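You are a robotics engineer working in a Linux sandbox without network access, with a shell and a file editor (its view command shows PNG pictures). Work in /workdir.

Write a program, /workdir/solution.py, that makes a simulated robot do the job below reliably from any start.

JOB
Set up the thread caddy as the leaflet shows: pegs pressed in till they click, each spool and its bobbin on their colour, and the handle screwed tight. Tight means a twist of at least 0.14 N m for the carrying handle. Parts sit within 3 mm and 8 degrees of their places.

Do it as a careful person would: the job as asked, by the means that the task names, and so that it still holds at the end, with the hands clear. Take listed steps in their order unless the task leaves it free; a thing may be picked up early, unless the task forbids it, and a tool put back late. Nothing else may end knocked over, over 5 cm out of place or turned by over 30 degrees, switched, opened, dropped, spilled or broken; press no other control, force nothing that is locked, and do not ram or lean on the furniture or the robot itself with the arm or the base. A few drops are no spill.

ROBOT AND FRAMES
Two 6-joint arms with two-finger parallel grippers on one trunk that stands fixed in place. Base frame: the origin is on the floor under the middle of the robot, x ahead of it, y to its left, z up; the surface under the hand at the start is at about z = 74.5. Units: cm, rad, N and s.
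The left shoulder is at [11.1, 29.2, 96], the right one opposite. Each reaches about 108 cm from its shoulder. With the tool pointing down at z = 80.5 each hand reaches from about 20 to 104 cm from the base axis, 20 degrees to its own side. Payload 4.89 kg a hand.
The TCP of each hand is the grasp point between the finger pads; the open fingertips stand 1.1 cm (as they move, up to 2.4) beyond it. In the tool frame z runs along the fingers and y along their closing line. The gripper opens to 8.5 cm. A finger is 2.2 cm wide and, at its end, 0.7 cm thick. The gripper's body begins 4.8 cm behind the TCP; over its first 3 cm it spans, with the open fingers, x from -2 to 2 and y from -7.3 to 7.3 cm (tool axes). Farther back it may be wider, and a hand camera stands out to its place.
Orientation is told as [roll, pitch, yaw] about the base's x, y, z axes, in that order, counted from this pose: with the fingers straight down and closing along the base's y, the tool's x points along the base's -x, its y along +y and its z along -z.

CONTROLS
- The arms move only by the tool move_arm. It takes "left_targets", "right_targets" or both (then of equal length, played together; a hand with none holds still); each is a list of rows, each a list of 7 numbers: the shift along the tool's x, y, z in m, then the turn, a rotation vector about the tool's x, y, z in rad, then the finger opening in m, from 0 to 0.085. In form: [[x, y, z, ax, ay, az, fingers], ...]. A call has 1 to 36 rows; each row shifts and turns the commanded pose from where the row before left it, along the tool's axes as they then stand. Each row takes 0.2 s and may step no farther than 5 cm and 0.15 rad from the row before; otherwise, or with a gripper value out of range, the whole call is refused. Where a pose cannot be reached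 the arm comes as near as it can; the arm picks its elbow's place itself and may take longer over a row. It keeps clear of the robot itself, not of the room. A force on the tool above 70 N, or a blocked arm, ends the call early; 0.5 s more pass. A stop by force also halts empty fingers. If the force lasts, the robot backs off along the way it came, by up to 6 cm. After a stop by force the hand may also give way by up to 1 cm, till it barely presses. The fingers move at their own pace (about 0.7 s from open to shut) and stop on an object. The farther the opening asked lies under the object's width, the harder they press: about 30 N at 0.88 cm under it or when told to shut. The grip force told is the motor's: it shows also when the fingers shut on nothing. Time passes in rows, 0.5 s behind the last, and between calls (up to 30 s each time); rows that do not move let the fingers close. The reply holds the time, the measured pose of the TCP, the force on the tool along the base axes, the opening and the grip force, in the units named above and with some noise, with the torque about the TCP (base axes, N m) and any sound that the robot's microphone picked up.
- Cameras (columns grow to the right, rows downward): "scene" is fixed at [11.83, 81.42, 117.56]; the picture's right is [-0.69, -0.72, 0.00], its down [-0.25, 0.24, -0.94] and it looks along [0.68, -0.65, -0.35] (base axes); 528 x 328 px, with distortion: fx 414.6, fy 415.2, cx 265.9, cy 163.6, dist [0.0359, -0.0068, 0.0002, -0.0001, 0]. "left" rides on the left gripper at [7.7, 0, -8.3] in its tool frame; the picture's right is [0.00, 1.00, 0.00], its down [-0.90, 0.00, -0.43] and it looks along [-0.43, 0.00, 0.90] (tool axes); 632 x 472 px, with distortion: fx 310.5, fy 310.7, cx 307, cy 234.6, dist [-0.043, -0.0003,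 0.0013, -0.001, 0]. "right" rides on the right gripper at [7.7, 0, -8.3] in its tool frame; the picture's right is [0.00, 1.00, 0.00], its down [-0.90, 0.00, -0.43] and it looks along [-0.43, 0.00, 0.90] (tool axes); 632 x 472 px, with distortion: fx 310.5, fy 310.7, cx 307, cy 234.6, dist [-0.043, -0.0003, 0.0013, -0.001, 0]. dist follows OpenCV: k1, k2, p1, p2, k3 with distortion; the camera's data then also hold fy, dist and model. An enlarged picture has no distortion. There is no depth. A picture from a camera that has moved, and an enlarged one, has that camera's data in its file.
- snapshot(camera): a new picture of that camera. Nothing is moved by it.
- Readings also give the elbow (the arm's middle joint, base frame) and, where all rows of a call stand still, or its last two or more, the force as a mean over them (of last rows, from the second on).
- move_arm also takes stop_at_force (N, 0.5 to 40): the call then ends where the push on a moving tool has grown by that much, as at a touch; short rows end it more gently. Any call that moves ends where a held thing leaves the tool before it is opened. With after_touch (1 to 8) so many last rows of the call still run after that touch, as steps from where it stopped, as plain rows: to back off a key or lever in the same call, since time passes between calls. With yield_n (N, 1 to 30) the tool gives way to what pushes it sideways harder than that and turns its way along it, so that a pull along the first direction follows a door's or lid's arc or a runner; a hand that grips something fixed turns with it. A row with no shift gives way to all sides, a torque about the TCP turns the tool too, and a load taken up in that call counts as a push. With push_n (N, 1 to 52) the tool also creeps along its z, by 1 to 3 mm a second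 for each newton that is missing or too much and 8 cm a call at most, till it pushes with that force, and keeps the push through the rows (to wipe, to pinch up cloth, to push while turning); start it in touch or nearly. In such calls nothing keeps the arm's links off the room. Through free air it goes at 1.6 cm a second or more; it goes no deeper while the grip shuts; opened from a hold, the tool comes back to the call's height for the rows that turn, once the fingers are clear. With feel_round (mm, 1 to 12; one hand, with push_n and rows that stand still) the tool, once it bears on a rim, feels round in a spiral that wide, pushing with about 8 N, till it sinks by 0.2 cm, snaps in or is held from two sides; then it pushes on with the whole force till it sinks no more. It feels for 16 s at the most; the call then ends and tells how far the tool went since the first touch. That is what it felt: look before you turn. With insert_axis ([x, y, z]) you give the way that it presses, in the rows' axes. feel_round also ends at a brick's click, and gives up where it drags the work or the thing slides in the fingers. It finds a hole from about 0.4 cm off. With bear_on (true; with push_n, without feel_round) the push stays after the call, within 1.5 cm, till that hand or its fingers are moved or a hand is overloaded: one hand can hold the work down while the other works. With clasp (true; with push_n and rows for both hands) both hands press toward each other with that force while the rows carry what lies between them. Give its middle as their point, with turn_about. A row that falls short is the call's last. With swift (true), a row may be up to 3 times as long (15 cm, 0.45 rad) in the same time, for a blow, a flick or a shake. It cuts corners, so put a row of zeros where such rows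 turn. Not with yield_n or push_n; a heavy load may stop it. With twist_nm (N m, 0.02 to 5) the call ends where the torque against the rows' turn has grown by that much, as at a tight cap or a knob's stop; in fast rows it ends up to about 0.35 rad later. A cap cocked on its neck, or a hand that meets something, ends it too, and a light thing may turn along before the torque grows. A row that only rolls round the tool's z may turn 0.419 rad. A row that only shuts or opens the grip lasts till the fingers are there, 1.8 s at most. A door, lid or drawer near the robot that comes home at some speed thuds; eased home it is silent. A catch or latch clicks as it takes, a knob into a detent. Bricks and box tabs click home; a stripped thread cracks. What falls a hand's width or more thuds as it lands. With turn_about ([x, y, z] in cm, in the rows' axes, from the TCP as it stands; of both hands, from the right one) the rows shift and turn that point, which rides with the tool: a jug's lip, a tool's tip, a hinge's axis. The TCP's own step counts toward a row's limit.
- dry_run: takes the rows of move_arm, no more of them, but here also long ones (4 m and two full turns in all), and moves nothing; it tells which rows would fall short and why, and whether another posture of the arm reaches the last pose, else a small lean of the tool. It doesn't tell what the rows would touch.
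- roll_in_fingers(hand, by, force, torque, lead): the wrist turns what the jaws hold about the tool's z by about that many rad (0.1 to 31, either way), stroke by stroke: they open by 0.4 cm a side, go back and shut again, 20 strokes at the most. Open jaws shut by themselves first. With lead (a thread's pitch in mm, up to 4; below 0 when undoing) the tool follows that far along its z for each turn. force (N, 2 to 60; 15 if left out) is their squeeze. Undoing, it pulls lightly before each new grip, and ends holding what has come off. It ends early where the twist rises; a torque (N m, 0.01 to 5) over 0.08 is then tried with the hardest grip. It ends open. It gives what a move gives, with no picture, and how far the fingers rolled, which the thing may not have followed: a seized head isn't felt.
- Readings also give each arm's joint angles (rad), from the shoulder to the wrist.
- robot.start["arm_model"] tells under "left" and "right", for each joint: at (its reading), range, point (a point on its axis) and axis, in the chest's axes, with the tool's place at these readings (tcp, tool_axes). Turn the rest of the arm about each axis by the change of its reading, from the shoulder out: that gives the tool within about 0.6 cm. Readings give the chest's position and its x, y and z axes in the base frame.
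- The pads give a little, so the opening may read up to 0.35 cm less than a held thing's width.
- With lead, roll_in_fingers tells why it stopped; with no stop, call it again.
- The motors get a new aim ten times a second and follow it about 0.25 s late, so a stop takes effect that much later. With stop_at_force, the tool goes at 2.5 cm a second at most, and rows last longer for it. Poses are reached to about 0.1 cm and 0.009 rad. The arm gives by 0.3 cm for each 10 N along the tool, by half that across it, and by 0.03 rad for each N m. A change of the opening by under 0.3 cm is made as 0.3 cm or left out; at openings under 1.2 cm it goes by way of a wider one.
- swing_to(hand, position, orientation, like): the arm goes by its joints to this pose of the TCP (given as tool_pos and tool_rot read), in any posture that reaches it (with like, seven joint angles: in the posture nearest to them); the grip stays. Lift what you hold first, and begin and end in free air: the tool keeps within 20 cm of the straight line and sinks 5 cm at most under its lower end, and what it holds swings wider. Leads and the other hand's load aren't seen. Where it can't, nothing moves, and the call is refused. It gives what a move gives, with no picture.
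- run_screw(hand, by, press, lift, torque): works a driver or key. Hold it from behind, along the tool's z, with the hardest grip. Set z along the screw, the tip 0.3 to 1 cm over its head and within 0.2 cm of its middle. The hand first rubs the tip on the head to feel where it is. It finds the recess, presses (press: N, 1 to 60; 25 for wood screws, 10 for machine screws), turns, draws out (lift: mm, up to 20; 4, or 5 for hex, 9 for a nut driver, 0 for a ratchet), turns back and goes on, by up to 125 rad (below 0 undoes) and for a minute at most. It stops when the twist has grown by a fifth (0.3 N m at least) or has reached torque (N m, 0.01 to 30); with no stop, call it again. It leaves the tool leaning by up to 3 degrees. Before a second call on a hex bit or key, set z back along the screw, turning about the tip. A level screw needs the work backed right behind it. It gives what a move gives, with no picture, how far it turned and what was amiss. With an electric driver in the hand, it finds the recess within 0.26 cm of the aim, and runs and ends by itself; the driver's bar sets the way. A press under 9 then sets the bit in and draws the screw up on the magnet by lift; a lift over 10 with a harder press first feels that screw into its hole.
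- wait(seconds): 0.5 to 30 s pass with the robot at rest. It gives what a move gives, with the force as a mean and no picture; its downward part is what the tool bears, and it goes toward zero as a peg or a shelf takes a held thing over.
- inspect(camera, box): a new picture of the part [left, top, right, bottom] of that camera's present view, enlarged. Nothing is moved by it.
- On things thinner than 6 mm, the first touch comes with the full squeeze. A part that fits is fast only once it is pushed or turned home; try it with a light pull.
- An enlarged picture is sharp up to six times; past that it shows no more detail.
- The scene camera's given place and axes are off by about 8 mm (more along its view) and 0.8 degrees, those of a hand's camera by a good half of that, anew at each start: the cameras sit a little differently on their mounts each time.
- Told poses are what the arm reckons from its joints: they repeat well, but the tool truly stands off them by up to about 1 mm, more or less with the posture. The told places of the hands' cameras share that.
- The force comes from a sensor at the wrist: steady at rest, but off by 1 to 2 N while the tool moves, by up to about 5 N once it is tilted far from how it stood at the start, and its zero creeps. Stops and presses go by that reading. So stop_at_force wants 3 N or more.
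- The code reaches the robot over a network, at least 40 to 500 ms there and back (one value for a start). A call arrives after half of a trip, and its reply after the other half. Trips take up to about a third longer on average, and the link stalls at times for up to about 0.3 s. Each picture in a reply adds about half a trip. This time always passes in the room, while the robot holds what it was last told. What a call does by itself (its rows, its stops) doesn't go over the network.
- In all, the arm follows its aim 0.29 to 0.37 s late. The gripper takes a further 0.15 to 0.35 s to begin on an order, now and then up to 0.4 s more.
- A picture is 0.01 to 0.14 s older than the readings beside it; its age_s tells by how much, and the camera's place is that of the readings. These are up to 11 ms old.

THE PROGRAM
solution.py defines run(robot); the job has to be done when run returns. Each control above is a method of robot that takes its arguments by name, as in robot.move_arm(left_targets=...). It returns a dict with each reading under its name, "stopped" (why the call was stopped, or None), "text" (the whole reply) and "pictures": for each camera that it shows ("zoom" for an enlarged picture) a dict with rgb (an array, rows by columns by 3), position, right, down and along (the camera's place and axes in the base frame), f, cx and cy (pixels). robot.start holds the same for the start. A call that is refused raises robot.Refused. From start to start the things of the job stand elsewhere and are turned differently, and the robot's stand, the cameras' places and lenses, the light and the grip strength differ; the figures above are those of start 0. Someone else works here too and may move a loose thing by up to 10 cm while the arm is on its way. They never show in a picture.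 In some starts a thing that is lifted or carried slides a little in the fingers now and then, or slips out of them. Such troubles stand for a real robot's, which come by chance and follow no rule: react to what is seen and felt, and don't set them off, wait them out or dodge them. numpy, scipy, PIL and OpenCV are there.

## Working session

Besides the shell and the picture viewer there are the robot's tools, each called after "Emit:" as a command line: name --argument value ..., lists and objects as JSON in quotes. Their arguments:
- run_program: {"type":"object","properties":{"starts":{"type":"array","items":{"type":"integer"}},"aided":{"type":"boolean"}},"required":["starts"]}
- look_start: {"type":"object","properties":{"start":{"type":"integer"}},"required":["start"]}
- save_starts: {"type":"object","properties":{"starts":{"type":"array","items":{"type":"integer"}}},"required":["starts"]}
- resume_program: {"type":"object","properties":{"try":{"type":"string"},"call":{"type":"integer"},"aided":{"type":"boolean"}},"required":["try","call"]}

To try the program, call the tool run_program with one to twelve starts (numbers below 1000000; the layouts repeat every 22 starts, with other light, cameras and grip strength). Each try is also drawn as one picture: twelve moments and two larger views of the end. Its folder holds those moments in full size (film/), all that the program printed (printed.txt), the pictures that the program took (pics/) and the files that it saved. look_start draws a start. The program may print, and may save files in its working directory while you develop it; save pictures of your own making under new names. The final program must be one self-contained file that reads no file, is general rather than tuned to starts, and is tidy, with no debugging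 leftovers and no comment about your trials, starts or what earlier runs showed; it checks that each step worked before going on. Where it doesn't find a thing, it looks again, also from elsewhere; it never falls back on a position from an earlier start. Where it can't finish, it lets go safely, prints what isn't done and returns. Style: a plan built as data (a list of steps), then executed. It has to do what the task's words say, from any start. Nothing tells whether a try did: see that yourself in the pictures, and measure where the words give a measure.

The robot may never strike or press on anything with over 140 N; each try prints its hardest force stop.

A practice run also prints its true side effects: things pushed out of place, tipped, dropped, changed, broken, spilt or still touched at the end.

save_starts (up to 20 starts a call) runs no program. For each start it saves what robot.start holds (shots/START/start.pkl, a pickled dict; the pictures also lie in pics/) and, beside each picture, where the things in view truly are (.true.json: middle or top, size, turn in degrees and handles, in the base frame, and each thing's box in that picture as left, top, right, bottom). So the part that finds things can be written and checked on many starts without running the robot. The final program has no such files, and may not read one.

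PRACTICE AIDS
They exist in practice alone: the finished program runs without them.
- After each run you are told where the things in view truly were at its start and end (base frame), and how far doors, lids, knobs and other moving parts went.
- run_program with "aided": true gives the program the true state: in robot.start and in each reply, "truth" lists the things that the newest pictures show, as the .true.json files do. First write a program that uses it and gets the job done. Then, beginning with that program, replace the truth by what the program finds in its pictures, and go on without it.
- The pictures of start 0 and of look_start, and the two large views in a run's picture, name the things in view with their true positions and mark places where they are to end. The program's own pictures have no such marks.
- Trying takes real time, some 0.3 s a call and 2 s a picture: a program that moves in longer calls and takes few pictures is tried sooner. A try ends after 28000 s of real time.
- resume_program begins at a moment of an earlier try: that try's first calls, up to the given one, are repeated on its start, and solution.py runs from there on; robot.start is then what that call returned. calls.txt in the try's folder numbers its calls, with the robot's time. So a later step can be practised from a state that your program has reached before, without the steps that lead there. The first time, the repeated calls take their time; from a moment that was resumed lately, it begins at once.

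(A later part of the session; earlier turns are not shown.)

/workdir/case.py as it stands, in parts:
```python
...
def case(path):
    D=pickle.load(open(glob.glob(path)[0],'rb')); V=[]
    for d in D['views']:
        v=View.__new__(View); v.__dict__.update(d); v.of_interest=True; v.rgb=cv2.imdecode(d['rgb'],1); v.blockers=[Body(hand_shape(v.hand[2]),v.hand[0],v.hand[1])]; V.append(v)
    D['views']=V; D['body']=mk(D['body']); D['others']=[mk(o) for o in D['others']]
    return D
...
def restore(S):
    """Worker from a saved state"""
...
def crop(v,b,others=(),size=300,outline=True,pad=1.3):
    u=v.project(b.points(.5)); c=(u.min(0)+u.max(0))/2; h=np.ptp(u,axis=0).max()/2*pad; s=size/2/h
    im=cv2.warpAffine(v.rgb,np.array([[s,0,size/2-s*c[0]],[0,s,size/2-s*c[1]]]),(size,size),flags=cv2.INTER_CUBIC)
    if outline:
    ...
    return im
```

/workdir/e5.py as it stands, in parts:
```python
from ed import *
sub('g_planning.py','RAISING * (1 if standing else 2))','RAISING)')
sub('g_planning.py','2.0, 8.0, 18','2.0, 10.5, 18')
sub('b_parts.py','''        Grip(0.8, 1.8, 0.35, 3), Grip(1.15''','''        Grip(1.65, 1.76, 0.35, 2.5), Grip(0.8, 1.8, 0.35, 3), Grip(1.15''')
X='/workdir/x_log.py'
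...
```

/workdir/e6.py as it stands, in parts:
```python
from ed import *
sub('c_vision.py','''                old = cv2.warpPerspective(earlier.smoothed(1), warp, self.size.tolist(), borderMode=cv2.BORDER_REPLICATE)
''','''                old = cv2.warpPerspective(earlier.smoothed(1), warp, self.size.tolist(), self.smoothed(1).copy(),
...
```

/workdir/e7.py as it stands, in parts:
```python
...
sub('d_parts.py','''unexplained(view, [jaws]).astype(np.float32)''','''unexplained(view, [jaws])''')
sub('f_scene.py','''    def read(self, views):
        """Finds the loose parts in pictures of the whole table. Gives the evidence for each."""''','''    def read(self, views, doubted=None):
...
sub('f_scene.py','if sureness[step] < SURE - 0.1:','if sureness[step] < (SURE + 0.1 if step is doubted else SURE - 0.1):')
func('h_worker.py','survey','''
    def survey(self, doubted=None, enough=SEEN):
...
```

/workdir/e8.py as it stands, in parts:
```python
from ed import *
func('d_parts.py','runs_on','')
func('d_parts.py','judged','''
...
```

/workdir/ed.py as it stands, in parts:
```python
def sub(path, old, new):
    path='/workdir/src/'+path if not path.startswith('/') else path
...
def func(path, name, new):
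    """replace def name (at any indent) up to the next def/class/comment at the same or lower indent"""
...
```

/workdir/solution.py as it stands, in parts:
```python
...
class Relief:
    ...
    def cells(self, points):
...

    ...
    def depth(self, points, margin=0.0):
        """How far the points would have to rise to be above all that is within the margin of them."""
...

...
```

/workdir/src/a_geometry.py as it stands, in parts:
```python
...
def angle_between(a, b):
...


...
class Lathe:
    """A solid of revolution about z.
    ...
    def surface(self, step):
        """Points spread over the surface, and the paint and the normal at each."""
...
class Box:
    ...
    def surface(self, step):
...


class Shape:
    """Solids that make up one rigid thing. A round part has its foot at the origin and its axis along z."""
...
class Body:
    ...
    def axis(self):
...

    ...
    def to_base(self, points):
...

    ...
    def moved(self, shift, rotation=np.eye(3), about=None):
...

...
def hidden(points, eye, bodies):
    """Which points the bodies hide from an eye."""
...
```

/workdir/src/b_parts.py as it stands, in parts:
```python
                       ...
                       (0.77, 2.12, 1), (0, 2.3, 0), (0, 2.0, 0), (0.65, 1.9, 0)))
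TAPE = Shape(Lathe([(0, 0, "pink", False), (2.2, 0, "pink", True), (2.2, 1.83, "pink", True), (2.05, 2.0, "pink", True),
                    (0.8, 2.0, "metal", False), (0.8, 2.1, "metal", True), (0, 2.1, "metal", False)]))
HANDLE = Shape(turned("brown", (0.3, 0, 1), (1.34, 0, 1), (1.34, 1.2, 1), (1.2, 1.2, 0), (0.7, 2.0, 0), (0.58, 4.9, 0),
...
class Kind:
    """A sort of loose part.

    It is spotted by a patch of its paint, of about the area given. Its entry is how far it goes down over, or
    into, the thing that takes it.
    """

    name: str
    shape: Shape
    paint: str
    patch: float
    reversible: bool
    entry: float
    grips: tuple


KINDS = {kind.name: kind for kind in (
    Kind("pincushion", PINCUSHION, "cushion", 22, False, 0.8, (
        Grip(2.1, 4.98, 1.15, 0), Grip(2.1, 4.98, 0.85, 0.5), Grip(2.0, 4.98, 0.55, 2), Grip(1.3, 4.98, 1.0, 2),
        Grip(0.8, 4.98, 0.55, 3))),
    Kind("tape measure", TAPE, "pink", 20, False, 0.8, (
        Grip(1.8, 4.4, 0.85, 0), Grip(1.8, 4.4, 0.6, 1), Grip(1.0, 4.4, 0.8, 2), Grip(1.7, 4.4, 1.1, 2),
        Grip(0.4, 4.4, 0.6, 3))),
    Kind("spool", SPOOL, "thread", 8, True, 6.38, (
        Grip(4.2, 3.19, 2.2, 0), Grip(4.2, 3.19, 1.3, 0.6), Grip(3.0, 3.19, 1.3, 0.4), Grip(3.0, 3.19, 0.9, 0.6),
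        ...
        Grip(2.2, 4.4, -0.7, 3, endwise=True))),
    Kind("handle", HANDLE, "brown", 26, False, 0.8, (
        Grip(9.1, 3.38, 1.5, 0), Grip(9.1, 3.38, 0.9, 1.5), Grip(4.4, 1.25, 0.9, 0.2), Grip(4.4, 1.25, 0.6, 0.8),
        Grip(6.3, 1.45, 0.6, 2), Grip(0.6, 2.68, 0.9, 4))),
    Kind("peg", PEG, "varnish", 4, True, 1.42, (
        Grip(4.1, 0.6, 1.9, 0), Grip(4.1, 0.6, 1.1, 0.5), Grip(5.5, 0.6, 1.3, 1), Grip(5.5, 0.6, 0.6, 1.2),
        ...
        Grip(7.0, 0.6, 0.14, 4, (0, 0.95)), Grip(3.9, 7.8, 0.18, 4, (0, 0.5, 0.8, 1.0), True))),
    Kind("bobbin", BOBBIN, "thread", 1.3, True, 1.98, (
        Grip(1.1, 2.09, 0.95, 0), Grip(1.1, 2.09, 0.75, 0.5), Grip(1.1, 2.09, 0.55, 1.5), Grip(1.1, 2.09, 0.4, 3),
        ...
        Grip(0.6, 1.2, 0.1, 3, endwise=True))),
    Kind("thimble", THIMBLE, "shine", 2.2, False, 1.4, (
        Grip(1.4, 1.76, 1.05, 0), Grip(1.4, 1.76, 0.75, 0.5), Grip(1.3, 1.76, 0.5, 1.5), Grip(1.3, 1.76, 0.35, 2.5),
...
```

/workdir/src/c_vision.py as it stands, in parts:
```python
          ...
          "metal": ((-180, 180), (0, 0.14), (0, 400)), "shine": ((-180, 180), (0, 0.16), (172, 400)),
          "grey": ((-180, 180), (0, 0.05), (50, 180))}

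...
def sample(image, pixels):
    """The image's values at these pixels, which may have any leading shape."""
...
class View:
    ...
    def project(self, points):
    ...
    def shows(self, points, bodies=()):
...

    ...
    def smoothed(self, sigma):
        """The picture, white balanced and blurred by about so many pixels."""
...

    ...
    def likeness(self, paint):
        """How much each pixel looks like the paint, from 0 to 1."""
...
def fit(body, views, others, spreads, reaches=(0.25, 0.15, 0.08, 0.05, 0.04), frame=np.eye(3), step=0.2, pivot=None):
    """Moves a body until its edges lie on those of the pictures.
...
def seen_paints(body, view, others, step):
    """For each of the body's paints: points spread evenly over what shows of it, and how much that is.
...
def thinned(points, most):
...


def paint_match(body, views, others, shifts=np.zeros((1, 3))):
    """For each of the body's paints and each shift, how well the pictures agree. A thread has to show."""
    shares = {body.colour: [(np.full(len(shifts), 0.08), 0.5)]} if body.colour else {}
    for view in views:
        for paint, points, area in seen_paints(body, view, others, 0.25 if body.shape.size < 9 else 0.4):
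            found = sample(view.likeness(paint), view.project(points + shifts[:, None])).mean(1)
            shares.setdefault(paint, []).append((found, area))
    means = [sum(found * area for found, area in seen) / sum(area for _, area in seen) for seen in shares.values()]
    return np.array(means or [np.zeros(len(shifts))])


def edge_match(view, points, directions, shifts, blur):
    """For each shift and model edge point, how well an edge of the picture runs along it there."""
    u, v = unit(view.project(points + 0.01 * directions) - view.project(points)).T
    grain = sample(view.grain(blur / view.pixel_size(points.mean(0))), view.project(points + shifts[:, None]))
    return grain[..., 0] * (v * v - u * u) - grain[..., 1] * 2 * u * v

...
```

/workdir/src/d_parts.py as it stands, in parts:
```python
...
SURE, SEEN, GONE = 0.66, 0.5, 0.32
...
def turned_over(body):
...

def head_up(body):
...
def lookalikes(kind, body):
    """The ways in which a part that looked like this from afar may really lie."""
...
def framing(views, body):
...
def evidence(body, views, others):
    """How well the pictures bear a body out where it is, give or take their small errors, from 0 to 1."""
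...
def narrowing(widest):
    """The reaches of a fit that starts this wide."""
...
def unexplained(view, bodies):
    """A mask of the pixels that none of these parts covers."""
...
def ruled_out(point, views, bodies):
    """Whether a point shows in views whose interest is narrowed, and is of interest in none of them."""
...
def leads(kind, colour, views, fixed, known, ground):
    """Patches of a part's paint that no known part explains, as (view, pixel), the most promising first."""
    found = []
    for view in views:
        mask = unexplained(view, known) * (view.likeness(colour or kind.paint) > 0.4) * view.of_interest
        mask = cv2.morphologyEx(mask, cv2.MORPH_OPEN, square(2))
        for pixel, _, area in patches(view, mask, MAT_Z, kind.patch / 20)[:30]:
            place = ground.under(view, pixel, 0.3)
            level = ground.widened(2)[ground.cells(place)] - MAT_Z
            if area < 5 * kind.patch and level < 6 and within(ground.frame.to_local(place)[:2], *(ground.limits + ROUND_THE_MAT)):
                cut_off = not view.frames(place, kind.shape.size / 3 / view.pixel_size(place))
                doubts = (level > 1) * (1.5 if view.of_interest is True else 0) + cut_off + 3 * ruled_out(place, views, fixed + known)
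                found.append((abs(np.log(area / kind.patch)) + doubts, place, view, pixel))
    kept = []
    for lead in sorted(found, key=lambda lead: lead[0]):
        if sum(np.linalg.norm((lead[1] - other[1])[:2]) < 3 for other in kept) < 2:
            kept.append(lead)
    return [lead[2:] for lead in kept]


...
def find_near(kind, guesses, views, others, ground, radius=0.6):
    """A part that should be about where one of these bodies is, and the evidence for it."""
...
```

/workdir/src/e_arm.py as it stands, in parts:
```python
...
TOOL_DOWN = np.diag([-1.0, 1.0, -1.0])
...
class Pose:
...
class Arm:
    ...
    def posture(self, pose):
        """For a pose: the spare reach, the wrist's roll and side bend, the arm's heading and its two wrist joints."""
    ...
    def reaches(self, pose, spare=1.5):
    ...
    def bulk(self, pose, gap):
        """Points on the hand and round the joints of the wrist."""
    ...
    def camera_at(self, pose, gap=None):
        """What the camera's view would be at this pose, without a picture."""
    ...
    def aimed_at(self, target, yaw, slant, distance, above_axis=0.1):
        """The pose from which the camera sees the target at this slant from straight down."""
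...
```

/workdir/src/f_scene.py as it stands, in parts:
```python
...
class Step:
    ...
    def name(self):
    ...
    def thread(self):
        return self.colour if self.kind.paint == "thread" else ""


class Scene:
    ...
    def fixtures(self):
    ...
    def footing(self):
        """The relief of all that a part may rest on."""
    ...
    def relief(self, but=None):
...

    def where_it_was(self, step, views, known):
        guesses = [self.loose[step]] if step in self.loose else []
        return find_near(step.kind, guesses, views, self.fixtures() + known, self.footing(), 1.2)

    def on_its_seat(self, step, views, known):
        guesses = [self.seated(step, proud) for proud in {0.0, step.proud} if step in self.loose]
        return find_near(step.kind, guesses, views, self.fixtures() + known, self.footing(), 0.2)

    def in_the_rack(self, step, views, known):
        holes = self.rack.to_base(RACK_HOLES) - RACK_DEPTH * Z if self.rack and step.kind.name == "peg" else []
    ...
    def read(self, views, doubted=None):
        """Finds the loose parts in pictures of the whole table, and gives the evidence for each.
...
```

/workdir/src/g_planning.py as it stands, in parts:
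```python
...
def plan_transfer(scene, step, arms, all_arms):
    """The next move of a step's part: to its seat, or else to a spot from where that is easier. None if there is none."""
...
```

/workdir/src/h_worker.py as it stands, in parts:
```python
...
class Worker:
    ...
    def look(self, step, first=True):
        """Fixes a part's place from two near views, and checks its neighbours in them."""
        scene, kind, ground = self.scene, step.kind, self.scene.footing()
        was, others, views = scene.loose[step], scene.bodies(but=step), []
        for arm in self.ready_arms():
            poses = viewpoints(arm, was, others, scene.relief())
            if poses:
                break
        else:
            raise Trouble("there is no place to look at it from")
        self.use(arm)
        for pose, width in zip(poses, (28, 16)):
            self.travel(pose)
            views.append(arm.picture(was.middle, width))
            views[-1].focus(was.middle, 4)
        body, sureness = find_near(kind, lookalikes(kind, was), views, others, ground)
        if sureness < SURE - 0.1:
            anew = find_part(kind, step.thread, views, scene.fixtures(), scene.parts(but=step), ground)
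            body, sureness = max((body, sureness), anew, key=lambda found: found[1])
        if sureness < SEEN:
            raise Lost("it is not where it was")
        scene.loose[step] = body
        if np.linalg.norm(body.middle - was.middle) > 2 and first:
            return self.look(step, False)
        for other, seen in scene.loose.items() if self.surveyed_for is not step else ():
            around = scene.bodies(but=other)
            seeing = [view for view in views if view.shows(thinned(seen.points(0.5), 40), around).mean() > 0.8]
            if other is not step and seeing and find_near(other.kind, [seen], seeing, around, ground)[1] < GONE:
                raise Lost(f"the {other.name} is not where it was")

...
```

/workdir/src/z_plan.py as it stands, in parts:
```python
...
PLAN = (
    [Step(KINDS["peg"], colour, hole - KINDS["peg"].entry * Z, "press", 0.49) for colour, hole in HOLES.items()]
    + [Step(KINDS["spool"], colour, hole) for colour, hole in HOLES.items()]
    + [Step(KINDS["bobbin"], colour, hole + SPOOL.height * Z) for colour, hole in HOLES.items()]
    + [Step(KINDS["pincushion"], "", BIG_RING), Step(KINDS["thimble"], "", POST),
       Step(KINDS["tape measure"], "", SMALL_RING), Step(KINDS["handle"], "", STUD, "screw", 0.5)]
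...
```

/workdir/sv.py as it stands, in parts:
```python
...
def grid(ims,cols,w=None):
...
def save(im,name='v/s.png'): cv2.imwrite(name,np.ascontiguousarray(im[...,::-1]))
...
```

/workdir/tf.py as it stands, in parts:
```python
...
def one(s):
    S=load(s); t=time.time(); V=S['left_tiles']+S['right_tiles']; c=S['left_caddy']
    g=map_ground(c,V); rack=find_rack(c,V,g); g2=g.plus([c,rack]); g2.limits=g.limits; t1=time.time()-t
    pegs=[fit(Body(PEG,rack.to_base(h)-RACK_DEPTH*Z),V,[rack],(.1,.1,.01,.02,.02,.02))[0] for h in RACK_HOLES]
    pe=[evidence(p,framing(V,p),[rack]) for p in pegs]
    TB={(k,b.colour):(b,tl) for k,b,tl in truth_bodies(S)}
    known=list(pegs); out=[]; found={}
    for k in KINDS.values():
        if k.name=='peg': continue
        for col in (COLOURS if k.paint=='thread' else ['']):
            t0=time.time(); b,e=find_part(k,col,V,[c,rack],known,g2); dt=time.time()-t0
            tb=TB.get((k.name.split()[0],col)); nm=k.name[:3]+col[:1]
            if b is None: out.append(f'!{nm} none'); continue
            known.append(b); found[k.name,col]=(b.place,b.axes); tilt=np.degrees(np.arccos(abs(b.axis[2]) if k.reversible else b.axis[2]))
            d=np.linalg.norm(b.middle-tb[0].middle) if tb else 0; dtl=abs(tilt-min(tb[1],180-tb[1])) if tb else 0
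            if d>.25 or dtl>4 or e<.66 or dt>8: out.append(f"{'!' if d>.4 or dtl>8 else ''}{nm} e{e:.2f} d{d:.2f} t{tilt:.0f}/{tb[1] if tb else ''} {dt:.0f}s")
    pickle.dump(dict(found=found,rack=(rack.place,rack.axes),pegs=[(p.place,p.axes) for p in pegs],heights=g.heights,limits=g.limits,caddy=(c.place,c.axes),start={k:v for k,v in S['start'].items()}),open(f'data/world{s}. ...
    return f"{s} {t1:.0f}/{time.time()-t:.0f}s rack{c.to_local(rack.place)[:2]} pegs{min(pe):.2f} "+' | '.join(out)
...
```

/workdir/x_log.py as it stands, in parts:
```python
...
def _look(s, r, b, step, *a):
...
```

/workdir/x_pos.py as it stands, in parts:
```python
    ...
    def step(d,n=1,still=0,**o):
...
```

View /workdir/v/s.png

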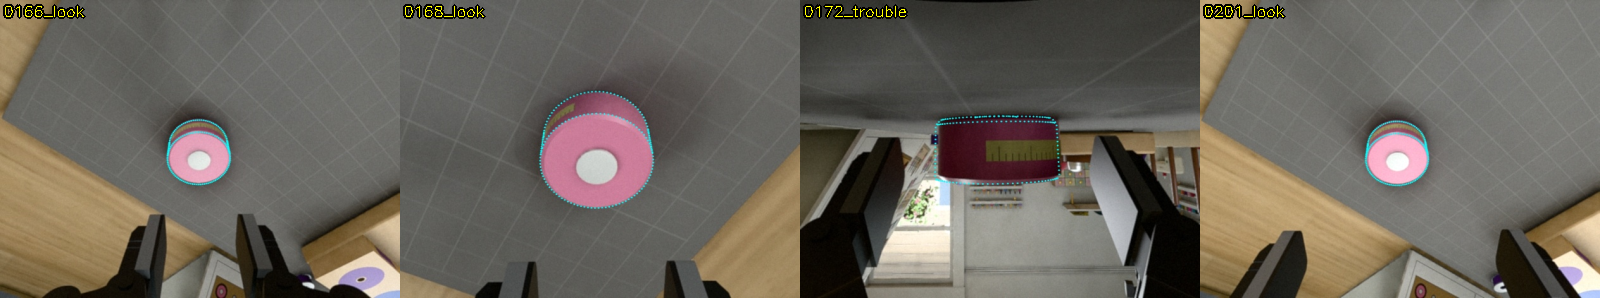

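```bash
cd /workdir && export OMP_NUM_THREADS=1 OPENBLAS_NUM_THREADS=1 && cat > tl.py <<'E'
"""upright vs flipped evidence in saved looks"""
from case import *
import multiprocessing as mp
def one(f):
    try: D=case(f)
    except Exception as e: return None
    st=D.get('step')
    if st is None or st<15 or st>17 or 'state' not in D: return None
    sc=restore(D['state']).scene; k=PLAN[st].kind; b=D['body']; V=D['views']; o=D['others']; g=sc.footing()
    if abs(b.axis[2])<.9: return None
    b=head_up(b); out=[]
    for h in (b,turned_over(b)):
        r,e=find_near(k,[h],V,o,g); out.append(f"{e:.2f} p{paint_match(r,V,o).ravel()}" if r else 'none')
    t=[t for n,t in D['truth'].items() if k.name.split()[0] in n]
    return f"{k.name[:4]} {f[5:-9]} up {out[0]} | flip {out[1]} {t[0].get('tilt') if t else ''}"
if __name__=='__main__':
    cv2.setNumThreads(1)
    with mp.Pool(2) as p: R=[r for r in p.imap(one,sorted(glob.glob('runs/02[1-9]*/*_look.pkl'))) if r]
    print('\n'.join(sorted(R)))
E
time python tl.py; grep -h "tilt [0-9.]*/1[0-9][0-9]" runs/024*/log.txt | cut -c1-200 | head
```

```text
pinc 021_start12/0429 up 0.79 p[0.96 0.75] | flip 0.06 p[0.01 0.02] 0
pinc 022_start22/0443 up 0.76 p[0.79 0.73] | flip 0.06 p[0.   0.06] 
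pinc 022_start43/0427 up 0.80 p[0.96 0.79] | flip 0.17 p[0.06 0.29] 
pinc 022_start45/0431 up 0.74 p[0.78 0.73] | flip 0.06 p[0.   0.12] 
pinc 022_start47/0457 up 0.78 p[0.84 0.8 ] | flip 0.13 p[0.01 0.72] 
pinc 022_start52/0410 up 0.71 p[0.9  0.75] | flip none 
pinc 024_start2/0051 up 0.73 p[0.92 0.8 ] | flip 0.08 p[0.   0.17] 0
pinc 024_start6/0051 up 0.76 p[0.87 0.75] | flip none 0
pinc 024_start6/0089 up 0.65 p[0.76 0.74] | flip 0.04 p[0.   0.54] 18
pinc 024_start7/0052 up 0.65 p[0.9  0.71] | flip none 17
pinc 024_start7/0126 up 0.78 p[0.83 0.74] | flip none 0
pinc 024_start9/0051 up 0.78 p[0.93 0.71] | flip 0.13 p[0.02 0.26] 0
pinc 024_start9/0107 up 0.77 p[0.95 0.76] | flip 0.07 p[0.   0.61] 0
tape 021_start12/0471 up 0.92 p[0.97 0.88] | flip 0.78 p[0.79] 0
tape 022_start22/0484 up 0.81 p[0.97 0.94] | flip 0.81 p[0.85] 
tape 022_start45/0472 up 0.82 p[0.97 0.64] | flip 0.66 p[0.56] 
tape 022_start47/0498 up 0.88 p[0.97 0.91] | flip 0.79 p[0.81] 
tape 022_start52/0451 up 0.79 p[0.95 0.93] | flip 0.80 p[0.82] 
tape 024_start2/0520 up 0.90 p[0.96 0.92] | flip 0.80 p[0.82] 0
tape 024_start2/0559 up 0.93 p[0.97 0.92] | flip 0.80 p[0.82] 0
tape 024_start6/0168 up 0.75 p[0.95 0.88] | flip 0.78 p[0.81] 0
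tape 024_start6/0203 up 0.73 p[0.93 0.89] | flip 0.78 p[0.81] 0
tape 024_start6/0238 up 0.75 p[0.94 0.89] | flip 0.78 p[0.82] 0
tape 024_start6/0274 up 0.73 p[0.93 0.89] | flip 0.77 p[0.82] 0
tape 024_start6/0309 up 0.74 p[0.95 0.89] | flip 0.78 p[0.81] 0
tape 024_start7/0240 up 0.84 p[0.96 0.91] | flip 0.78 p[0.82] 0
tape 024_start7/0279 up 0.81 p[1.   0.91] | flip 0.77 p[0.79] 18
tape 024_start9/0294 up 0.88 p[0.97 0.97] | flip 0.83 p[0.89] 0
tape 024_start9/0333 up 0.79 p[0.96 0.93] | flip 0.81 p[0.85] 0
tape 024_start9/0371 up 0.76 p[0.96 0.93] | flip 0.80 p[0.81] 0
tape 024_start9/0406 up 0.84 p[0.96 0.94] | flip 0.80 p[0.82] 0
thim 021_start12/0449 up 0.90 p[0.96] | flip 0.49 p[0.71] 0
thim 022_start22/0464 up 0.91 p[0.99] | flip 0.58 p[0.99] 
thim 022_start22/0577 up none | flip none 
thim 022_start43/0447 up 0.87 p[0.99] | flip 0.53 p[1.] 
thim 022_start43/0704 up none | flip none 
thim 022_start45/0452 up 0.93 p[0.99] | flip 0.57 p[0.97] 
thim 022_start47/0478 up 0.90 p[1.] | flip 0.58 p[1.] 
thim 022_start52/0431 up 0.90 p[1.] | flip 0.60 p[1.] 
thim 022_start52/0535 up 0.83 p[0.88] | flip 0.40 p[0.43] 
thim 024_start2/0461 up 0.91 p[1.] | flip 0.55 p[1.] 0
thim 024_start2/0499 up 0.74 p[0.84] | flip 0.33 p[0.32] 0
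thim 024_start6/0109 up 0.80 p[0.95] | flip 0.48 p[0.77] 0
thim 024_start6/0148 up 0.82 p[0.89] | flip 0.40 p[0.53] 0
thim 024_start7/0147 up 0.87 p[1.] | flip 0.58 p[1.] 0
thim 024_start7/0220 up 0.91 p[1.] | flip 0.57 p[1.] 0
thim 024_start9/0128 up 0.92 p[0.99] | flip 0.59 p[0.92] 0
thim 024_start9/0166 up 0.51 p[0.72] | flip 0.82 p[0.93] 167
thim 024_start9/0274 up 0.90 p[1.] | flip 0.62 p[1.] 0
234s read 48 pics 53s  pincushion e0.57 at[ 4.  40.4  2. ] err[ 0.14  0.05 -0.01] tilt 0.0/180
289s read 16 pics 6s  thimble e0.82 at[-3.8 -7.6  3.3] err[ 0.11  0.   -0.04] tilt 13.0/167
314s  look l moved [-0.05 -0.01  0.06] err[ 0.05 -0.01  0.02] tilt 13.0/167 e 0.92
real	0m7.826s
user	0m14.223s
sys	0m0.314s
```

```bash
cd /workdir && export OMP_NUM_THREADS=1 OPENBLAS_NUM_THREADS=1 && cat > t17.py <<'E'
from case import *
ims=[]
for f in ('runs/024_start6/0168_look.pkl','runs/024_start9/0371_look.pkl','runs/024_start2/0559_look.pkl'):
    D=case(f); sc=restore(D['state']).scene; k=PLAN[D['step']].kind; V=D['views']
    r,e=find_near(k,[head_up(D['body'])],V,D['others'],sc.footing()); ims+=[crop(V[1],r,size=400)]
    for v in V:
        p,pa,n=r.shape.surface(.2); P=r.to_base(p); s=(np.abs(n[:,2])<.1)&v.shows(P,[r])
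        hsv=sample(cv2.cvtColor(v.smoothed(1),cv2.COLOR_RGB2HSV),v.project(P[s])); print(np.percentile(hsv,[25,50,90],axis=0).T.ravel())
D=case('runs/024_start6/0172_trouble.pkl'); v=D['views'][-1]; r=head_up(D['body']); ims+=[crop(v,r,size=400)]
p,pa,n=r.shape.surface(.2); P=r.to_base(p); s=(np.abs(n[:,2])<.1)&v.shows(P,[r])
hsv=sample(cv2.cvtColor(v.smoothed(1),cv2.COLOR_RGB2HSV),v.project(P[s])); print(np.percentile(hsv,[25,50,90],axis=0).T.ravel())
D=case('runs/024_start2/0140_trouble.pkl'); 
for v in D['views']: ims+=[crop(v,D['body'],size=400,pad=1.8)]
D=case('runs/024_start2/0615_trouble.pkl'); 
for v in D['views']: ims+=[crop(v,D['body'],size=400,pad=1.8)]
save(grid(ims,4))
E
python t17.py
```

```text
[ 40.5  332.85 343.89   0.31   0.34   0.45 119.06 135.16 177.48]
[333.24 335.52 342.03   0.27   0.35   0.44 104.1  120.69 177.04]
[ 42.66 334.56 345.31   0.25   0.3    0.4   95.01 116.31 180.82]
[335.22 336.35 340.15   0.31   0.39   0.44 137.79 150.77 193.84]
[335.06 336.6  340.     0.28   0.36   0.51  96.66 115.18 163.29]
[ 52.56 336.23 341.98   0.33   0.37   0.47 129.69 137.23 185.53]
[ 56.27 337.78 349.55   0.54   0.65   0.82  59.57  71.3  108.54]
```

View /workdir/v/s.png

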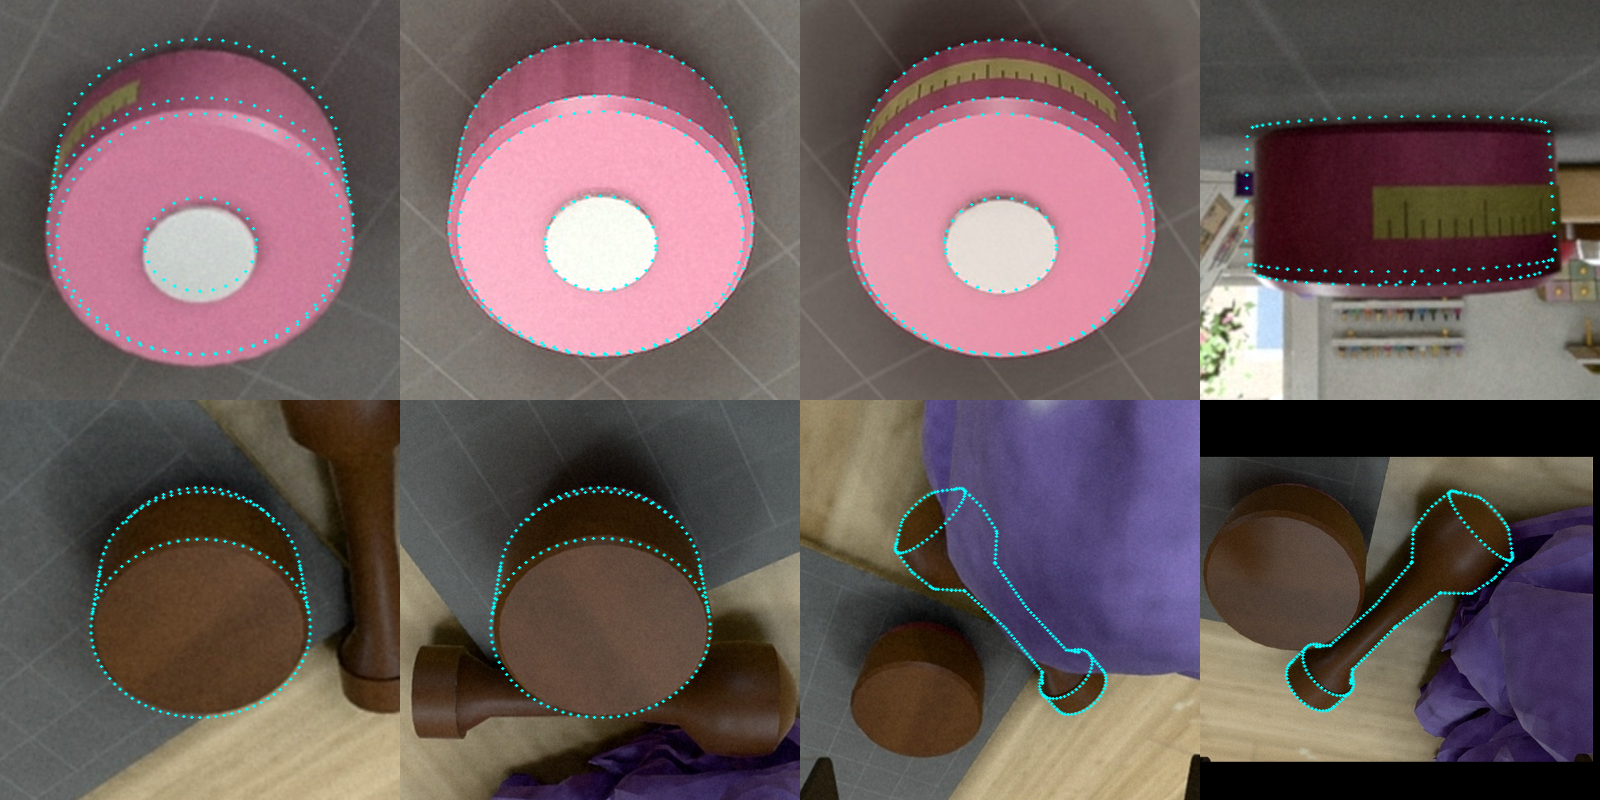

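```bash
cd /workdir && export OMP_NUM_THREADS=1 OPENBLAS_NUM_THREADS=1 && cp -r src src_bak2 && cat > e9.py <<'E'
from ed import *
sub('b_parts.py','''TAPE = Shape(Lathe([(0, 0, "pink", False), (2.2, 0, "pink", True), (2.2, 1.83, "pink", True), (2.05, 2.0, "pink", True),
                    (0.8, 2.0, "metal", False), (0.8, 2.1, "metal", True), (0, 2.1, "metal", False)]))''',
'''TAPE = Shape(Lathe([(0, 0, "no button", False), (0.7, 0, "pink", False), (2.2, 0, "plum", True), (2.2, 1.83, "pink", True),
                    (2.05, 2.0, "pink", True), (0.8, 2.0, "metal", False), (0.8, 2.1, "metal", True), (0, 2.1, "metal", False)]))''')
sub('c_vision.py','''          "grey": ((-180, 180), (0, 0.05), (50, 180))}''','''          "plum": ((-38, -10), (0.2, 0.85), (30, 400)), "no button": ((-180, 180), (0.26, 1), (0, 400)),
          "grey": ((-180, 180), (0, 0.05), (50, 180))}''')
func('c_vision.py','paint_match','''
def paint_match(body, views, others, shifts=np.zeros((1, 3))):
    """For each of the body's paints and each shift, how well the pictures agree.

    A thread has to show; of the other paints, a mere sliver doesn't count.
    """
    shares = {body.colour: [(np.full(len(shifts), 0.08), 0.5)]} if body.colour else {}
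    for view in views:
        for paint, points, area in seen_paints(body, view, others, 0.25 if body.shape.size < 9 else 0.4):
            found = sample(view.likeness(paint), view.project(points + shifts[:, None])).mean(1)
            shares.setdefault(paint, []).append((found, area))
    areas = {paint: sum(area for _, area in seen) for paint, seen in shares.items()}
    means = [sum(found * area for found, area in seen) / areas[paint] for paint, seen in shares.items()
             if paint == body.colour or areas[paint] > 0.04 * sum(areas.values())]
    return np.array(means or [np.zeros(len(shifts))])
''')
sub('b_parts.py','''    It is spotted by a patch of its paint, of about the area given. Its entry is how far it goes down over, or
    into, the thing that takes it.''','''    It is spotted by a patch of one of its paints, of about the area given. Its entry is how far it goes down
    over, or into, the thing that takes it.''')
sub('b_parts.py','    paint: str\n    patch','    paints: tuple\n    patch')
s=open('src/b_parts.py').read()
for a,b in (('PINCUSHION, "cushion",','PINCUSHION, ("cushion", "brown"),'),('TAPE, "pink",','TAPE, ("pink",),'),('SPOOL, "thread",','SPOOL, ("thread",),'),('HANDLE, "brown",','HANDLE, ("brown",),'),('PEG, "varnish",','PEG, ("varnish",),'),('BOBBIN, "thread",','BOBBIN, ("thread",),'),('THIMBLE, "shine",','THIMBLE, ("shine",),')): sub('b_parts.py',a,b)
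sub('f_scene.py','self.kind.paint == "thread"','"thread" in self.kind.paints')
sub('d_parts.py','''    """Patches of a part's paint that''','''    """Patches of a part's paints that''')
sub('d_parts.py','''    for view in views:
        mask = unexplained(view, known) * (view.likeness(colour or kind.paint) > 0.4)''','''    for view, paint in itertools.product(views, kind.paints):
        mask = unexplained(view, known) * (view.likeness(colour or paint) > 0.4)''')
sub('d_parts.py','''                doubts = (level > 1) * (1.5 if view.of_interest is True else 0) + cut_off + 3 * ruled_out(place, views, fixed + known)
''','''                doubts = (1.5 * (level > 1 and view.of_interest is True) + cut_off + (paint != kind.paints[0])
                          + 3 * ruled_out(place, views, fixed + known))
''')
func('f_scene.py','where_it_was','''
    def where_it_was(self, step, views, known):
        """A part that shows as well at its old place as at any near it has not moved."""
        was, others = self.loose.get(step), self.fixtures() + known
        body, sureness = find_near(step.kind, [was] if was else [], views, others, self.footing(), 1.2)
        if sureness > SEEN and evidence(was, framing(views, was), others) > evidence(body, framing(views, was), others) - 0.06:
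            return was, sureness
        return body, sureness
''')
func('g_planning.py','viewpoints','''
def viewpoints(arm, body, others, ground, relief):
    """Two poses from which the camera sees a body well, from different sides, or else none."""
    heading = arm.posture(Pose(body.middle, TOOL_DOWN))[3]
    points, options = thinned(body.points(0.5), 40), []
    for swivel, slant in itertools.product(0.45 * np.arange(-5, 6), (0.3, 0.55, 0.8)):
        for distance in (20, 25, 31):
            pose = arm.aimed_at(body.middle, heading + swivel, slant, distance)
            if arm.reaches(pose, 2) and relief.depth(arm.bulk(pose, arm.opening), 1.2) < -1.5:
                eye = arm.camera_at(pose).eye
                sight = points + np.linspace(0.2, 0.8, 7)[:, None, None] * (eye - points)
                covered = hidden(points, eye, others) | (ground.heights[ground.cells(sight)] > sight[..., 2]).any(0)
                cost = 3 * covered.mean() + 0.06 * swivel ** 2 + abs(slant - 0.55) + 0.04 * distance
                options.append((cost, eye - body.middle, pose))
                break
    if len(options) < 2:
        return []
    pair = min(itertools.combinations(options, 2),
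               key=lambda two: two[0][0] + two[1][0] + 3 * max(0.7 - angle_between(two[0][1], two[1][1]), 0))
    return sorted((option[2] for option in pair), key=lambda pose: np.linalg.norm(pose.axes - arm.pose.axes))
''')
sub('h_worker.py','viewpoints(arm, was, others, scene.relief())','viewpoints(arm, was, others, scene.ground, scene.relief())')
E
python e9.py && grep -ln "\.paint\b" *.py; sed -i "s/k.paint=='thread'/'thread' in k.paints/; s/kind.paint=='thread'/'thread' in kind.paints/" tf.py tp.py tq.py te.py; grep -n "viewpoints\|\.paint\b" t*.py | cut -c1-160; python tl.py | grep -v thim
```

```text
e7.py
e9.py
solution.py
te.py
tf.py
te.py:18:        a=v.rgb.copy(); m=(v.likeness(st.thread or st.kind.paint)>.4)
tm.py:12:for s in PLAN: plan_transfer(c,s,w.arms,w.arms); viewpoints(w.arm,c.loose[s],c.bodies(but=s),c.relief()) if 0 else 0; del c.loose[s]; c.done.append(s)
pinc 021_start12/0429 up 0.79 p[0.96 0.75] | flip 0.28 p[0.17] 0
pinc 022_start22/0443 up 0.76 p[0.79 0.73] | flip 0.26 p[0.14] 
pinc 022_start43/0427 up 0.80 p[0.96 0.79] | flip 0.24 p[0.15] 
pinc 022_start45/0431 up 0.74 p[0.78 0.73] | flip 0.02 p[0.] 
pinc 022_start47/0457 up 0.78 p[0.84 0.8 ] | flip 0.28 p[0.14] 
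pinc 022_start52/0410 up 0.71 p[0.9  0.75] | flip none 
pinc 024_start2/0051 up 0.73 p[0.92 0.8 ] | flip 0.11 p[0.04] 0
pinc 024_start6/0051 up 0.76 p[0.87 0.75] | flip 0.31 p[0.16] 0
pinc 024_start6/0089 up 0.65 p[0.76 0.74] | flip 0.04 p[0.   0.54] 18
pinc 024_start7/0052 up 0.65 p[0.9  0.71] | flip none 17
pinc 024_start7/0126 up 0.78 p[0.83 0.74] | flip 0.28 p[0.15] 0
pinc 024_start9/0051 up 0.78 p[0.93 0.71] | flip 0.28 p[0.16] 0
pinc 024_start9/0107 up 0.77 p[0.95 0.76] | flip 0.28 p[0.15] 0
tape 021_start12/0471 up 0.93 p[0.97 0.98 0.92] | flip none 0
tape 022_start22/0484 up 0.80 p[0.97 0.97 0.88] | flip none 
tape 022_start45/0472 up 0.81 p[0.97 0.6  0.74] | flip 0.32 p[0.   0.59 0.8 ] 
tape 022_start47/0498 up 0.83 p[0.97 0.97 0.65] | flip none 
tape 022_start52/0451 up 0.79 p[0.95 0.97 0.91] | flip none 
tape 024_start2/0520 up 0.87 p[0.96 0.98 0.73] | flip none 0
tape 024_start2/0559 up 0.91 p[0.97 0.98 0.76] | flip none 0
tape 024_start6/0168 up 0.72 p[0.95 0.98 0.65] | flip none 0
tape 024_start6/0203 up 0.70 p[0.93 0.97 0.63] | flip none 0
tape 024_start6/0238 up 0.71 p[0.94 0.98 0.64] | flip none 0
tape 024_start6/0274 up 0.70 p[0.93 0.98 0.63] | flip none 0
tape 024_start6/0309 up 0.71 p[0.95 0.98 0.65] | flip none 0
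tape 024_start7/0240 up 0.82 p[0.96 0.97 0.76] | flip none 0
tape 024_start7/0279 up 0.78 p[1.   0.99 0.67] | flip 0.38 p[0.01 0.94 0.66] 18
tape 024_start9/0294 up 0.88 p[0.97 0.98 0.97] | flip 0.17 p[0.   0.97 0.97] 0
tape 024_start9/0333 up 0.80 p[0.96 0.97 0.92] | flip none 0
tape 024_start9/0371 up 0.73 p[0.96 0.98 0.74] | flip none 0
tape 024_start9/0406 up 0.81 p[0.96 0.98 0.71] | flip none 0
```

```bash
cd /workdir && export OMP_NUM_THREADS=1 OPENBLAS_NUM_THREADS=1 && python - <<'E'
from ed import *
sub('b_parts.py','"plum"','"printed"')
sub('c_vision.py','"plum": ((-38, -10), (0.2, 0.85), (30, 400))','"printed": ((-38, 62), (0.2, 0.85), (30, 400))')
E
sed -i 's/st.kind.paint)/st.kind.paints[0])/' te.py
cat > t18.py <<'E'
from case import *
D=case('runs/024_start2/0140_trouble.pkl'); w=restore(D['state']); sc=w.scene; st=PLAN[15]; V=D['views']
b,e=find_near(st.kind,lookalikes(st.kind,D['body']),V,D['others'],sc.footing()); print(b.axis,e); sc.loose[st]=b
t=plan_transfer(sc,st,w.arms,w.arms); print(t and (t.cost,t.put.body.axis,t.hold.lean,t.hold.grip))
D=case('runs/024_start6/0172_trouble.pkl'); v=D['views'][-1]; b=head_up(D['body']); s,_=fit(b,[v],D['others'],(0.1, 0.1, 0.05, 0.02, 0.02, 0.02), narrowing(0.2)); print(evidence(s,[v],D['others']))
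E
python t18.py; python td.py '024*'; time python tf.py
```

```text
[-0.  0. -1.] 0.7421028340619039
(np.float64(5.020939251303031), array([-0.95, -0.29, -0.1 ]), np.float64(-2.356194490192345), Grip(height=2.1, width=4.98, reach=1.15, cost=0, offsets=(0, 0.5), endwise=False))
0.0
024_start2/0085 pin 13s e0.00 d43.8 [ 4.  22.7  2. ] next [  2.7 -21.1   1.1]
024_start2/0495 thi 18s e0.75 d0.1
024_start2/0554 tap 13s e0.93 d0.1
024_start6/0085 pin 11s e0.69 d0.2
024_start6/0143 thi 9s e0.75 d0.1
024_start6/0353 han 12s e0.76 d0.0
024_start7/0086 pin 37s e0.64 d0.1
024_start7/0181 thi 12s e0.75 d0.1
024_start7/0274 tap 9s e0.83 d0.1
024_start7/0335 han 17s e0.68 d0.1
024_start9/0085 pin 13s e0.75 d0.0
024_start9/0162 thi 9s e0.81 d0.1
024_start9/0217 thi 11s e0.57 d2.1 [-16.5  -0.7  -0.2] next [-16.5  -2.4   1. ]
024_start9/0328 tap 9s e0.93 d0.2
024_start9/0366 tap 10s e0.91 d0.2
024_start9/0463 han 16s e0.75 d0.1
0 1/11s rack[-19.24   0.05] pegs0.90 
1 1/19s rack[-19.25   0.03] pegs0.87 spog e0.77 d0.26 t87/90 1s | spob e0.65 d0.07 t16/17 5s
2 1/10s rack[-19.27   0.04] pegs0.92 
3 1/16s rack[-19.25   0.02] pegs0.85 spoy e0.71 d0.26 t14/16 1s | bobr e0.65 d0.09 t0/0 3s
4 1/14s rack[-19.26  -0.  ] pegs0.84 bobp e0.65 d0.19 t7/0 2s
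5 1/10s rack[-19.28  -0.01] pegs0.86 
6 1/10s rack[-19.3  -0. ] pegs0.88 pin e0.80 d0.27 t0/0 0s
7 1/25s rack[-19.27   0.06] pegs0.89 pin e0.66 d0.07 t17/17 13s
8 1/20s rack[-19.27   0.  ] pegs0.84 spop e0.63 d0.31 t84/90 5s | !boby e0.42 d0.26 t19/0 3s
9 1/10s rack[-19.23   0.05] pegs0.90 
10 1/11s rack[-19.21   0.03] pegs0.84 !bobg e0.74 d0.31 t14/0 0s | bobp e0.84 d0.19 t8/0 0s
11 1/12s rack[-19.29   0.06] pegs0.88 !boby e0.76 d0.70 t5/0 1s
12 1/14s rack[-19.28  -0.02] pegs0.90 bobr e0.66 d0.07 t22/25 4s
13 1/15s rack[-19.27  -0.01] pegs0.90 bobr e0.61 d0.06 t26/27 4s
14 1/16s rack[-19.25   0.03] pegs0.87 !boby e0.43 d0.14 t15/27 4s | !bobb e0.73 d0.27 t13/0 0s
15 1/12s rack[-19.26   0.1 ] pegs0.92 
16 1/15s rack[-19.27  -0.02] pegs0.89 spoy e0.87 d0.26 t89/90 2s | bobp e0.63 d0.08 t0/0 1s
17 1/17s rack[-19.26  -0.01] pegs0.84 pin e0.84 d0.25 t0/0 0s | tap e0.85 d0.28 t0/0 0s | bobr e0.65 d0.10 t0/0 3s | !boby e0.74 d0.36 t13/0 0s | bobg e0.65 d0.07 t0/0 1s | bobb e0.60 d0.22 t5/0 2s
18 1/10s rack[-19.3    0.02] pegs0.89 
19 1/15s rack[-19.24   0.04] pegs0.85 !bobr e0.43 d0.28 t19/0 3s | boby e0.77 d0.17 t5/0 0s | bobg e0.63 d0.14 t27/26 2s
20 1/11s rack[-19.33   0.07] pegs0.91 
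21 1/24s rack[-19.28   0.01] pegs0.84 spob e0.65 d0.07 t0/0 5s | boby e0.44 d0.18 t19/24 4s | bobb e0.64 d0.11 t5/0 2s | bobp e0.72 d0.15 t5/0 0s | !thi e0.56 d0.04 t180/0 4s
real	2m51.123s
user	5m13.594s
sys	0m1.152s
```

```bash
cd /workdir && export OMP_NUM_THREADS=1 OPENBLAS_NUM_THREADS=1 && cat te.py && cat > t18.py <<'E'
from case import *
D=case('runs/024_start6/0172_trouble.pkl'); v=D['views'][-1]; b=head_up(D['body']); s,_=fit(b,[v],D['others'],(0.1, 0.1, 0.05, 0.02, 0.02, 0.02), narrowing(0.2)); print(evidence(s,[v],D['others']),_,[(p,a) for p,_,a in seen_paints(s,v,D['others'],.25)],paint_match(s,[v],D['others']))
E
python t18.py; python te.py 024_start2/0085
```

```text
from case import *
import os,dev
ims=[]
for f in sys.argv[1:]:
    f=f'runs/{f}_survey.pkl'; D=case(f); sc=restore(D['state']).scene; st=PLAN[D['step']]; sc.loose={PLAN[k]:mk(b) for k,b in D['was'].items()}
    first=case(sorted(glob.glob(os.path.dirname(f)+'/*_survey.pkl'))[0])['views'][:16]; V=D['views'][:16]
    for v in V: v.compare(first)
    known=sc.parts(but=st); Ls=leads(st.kind,st.thread,V,sc.fixtures(),known,sc.footing())
    print(f,[(V.index(v),sc.caddy.to_local(sc.footing().under(v,p,.3))[:2].round(0).tolist()) for v,p in Ls[:10]])
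    j=judged
    def jj(k,b,vs,o,g):
        r=j(k,b,vs,o,g)
        e=evidence(r[0],vs,o)
        if e>.35: print('   ',sc.caddy.to_local(b.middle),'->',sc.caddy.to_local(r[0].middle),r[0].axis,f"{len(vs)}v e{e:.2f} j{r[1]:.2f}",ruled_out(r[0].middle,V,o))
        return r
    dev.judged=jj; find_part(st.kind,st.thread,V,sc.fixtures(),known,sc.footing()); dev.judged=j
    for v in list(dict.fromkeys([v for v,_ in Ls]+V))[:2]:
        a=v.rgb.copy(); m=(v.likeness(st.thread or st.kind.paints[0])>.4)
        b=np.dstack([m*255,(m&v.of_interest)*255,v.of_interest*200]).astype(np.uint8); ims+=[a,b]
save(grid(ims,4,330))
0.0 0.6240819096565247 [(np.str_('pink'), np.float64(9.554240942124938)), (np.str_('printed'), np.float64(121.76738163055546))] [[0.  ]
 [0.99]]
runs/024_start2/0085_survey.pkl [(6, [6.0, 40.0]), (1, [5.0, 41.0])]
    [ 4.14 40.45  1.89] -> [ 4.04 40.38  2.  ] [ 0.  0. -1.] 2v e0.51 j0.46 False
    [ 4.21 40.44  1.89] -> [ 4.04 40.38  2.  ] [ 0.  0. -1.] 2v e0.51 j0.46 False
```

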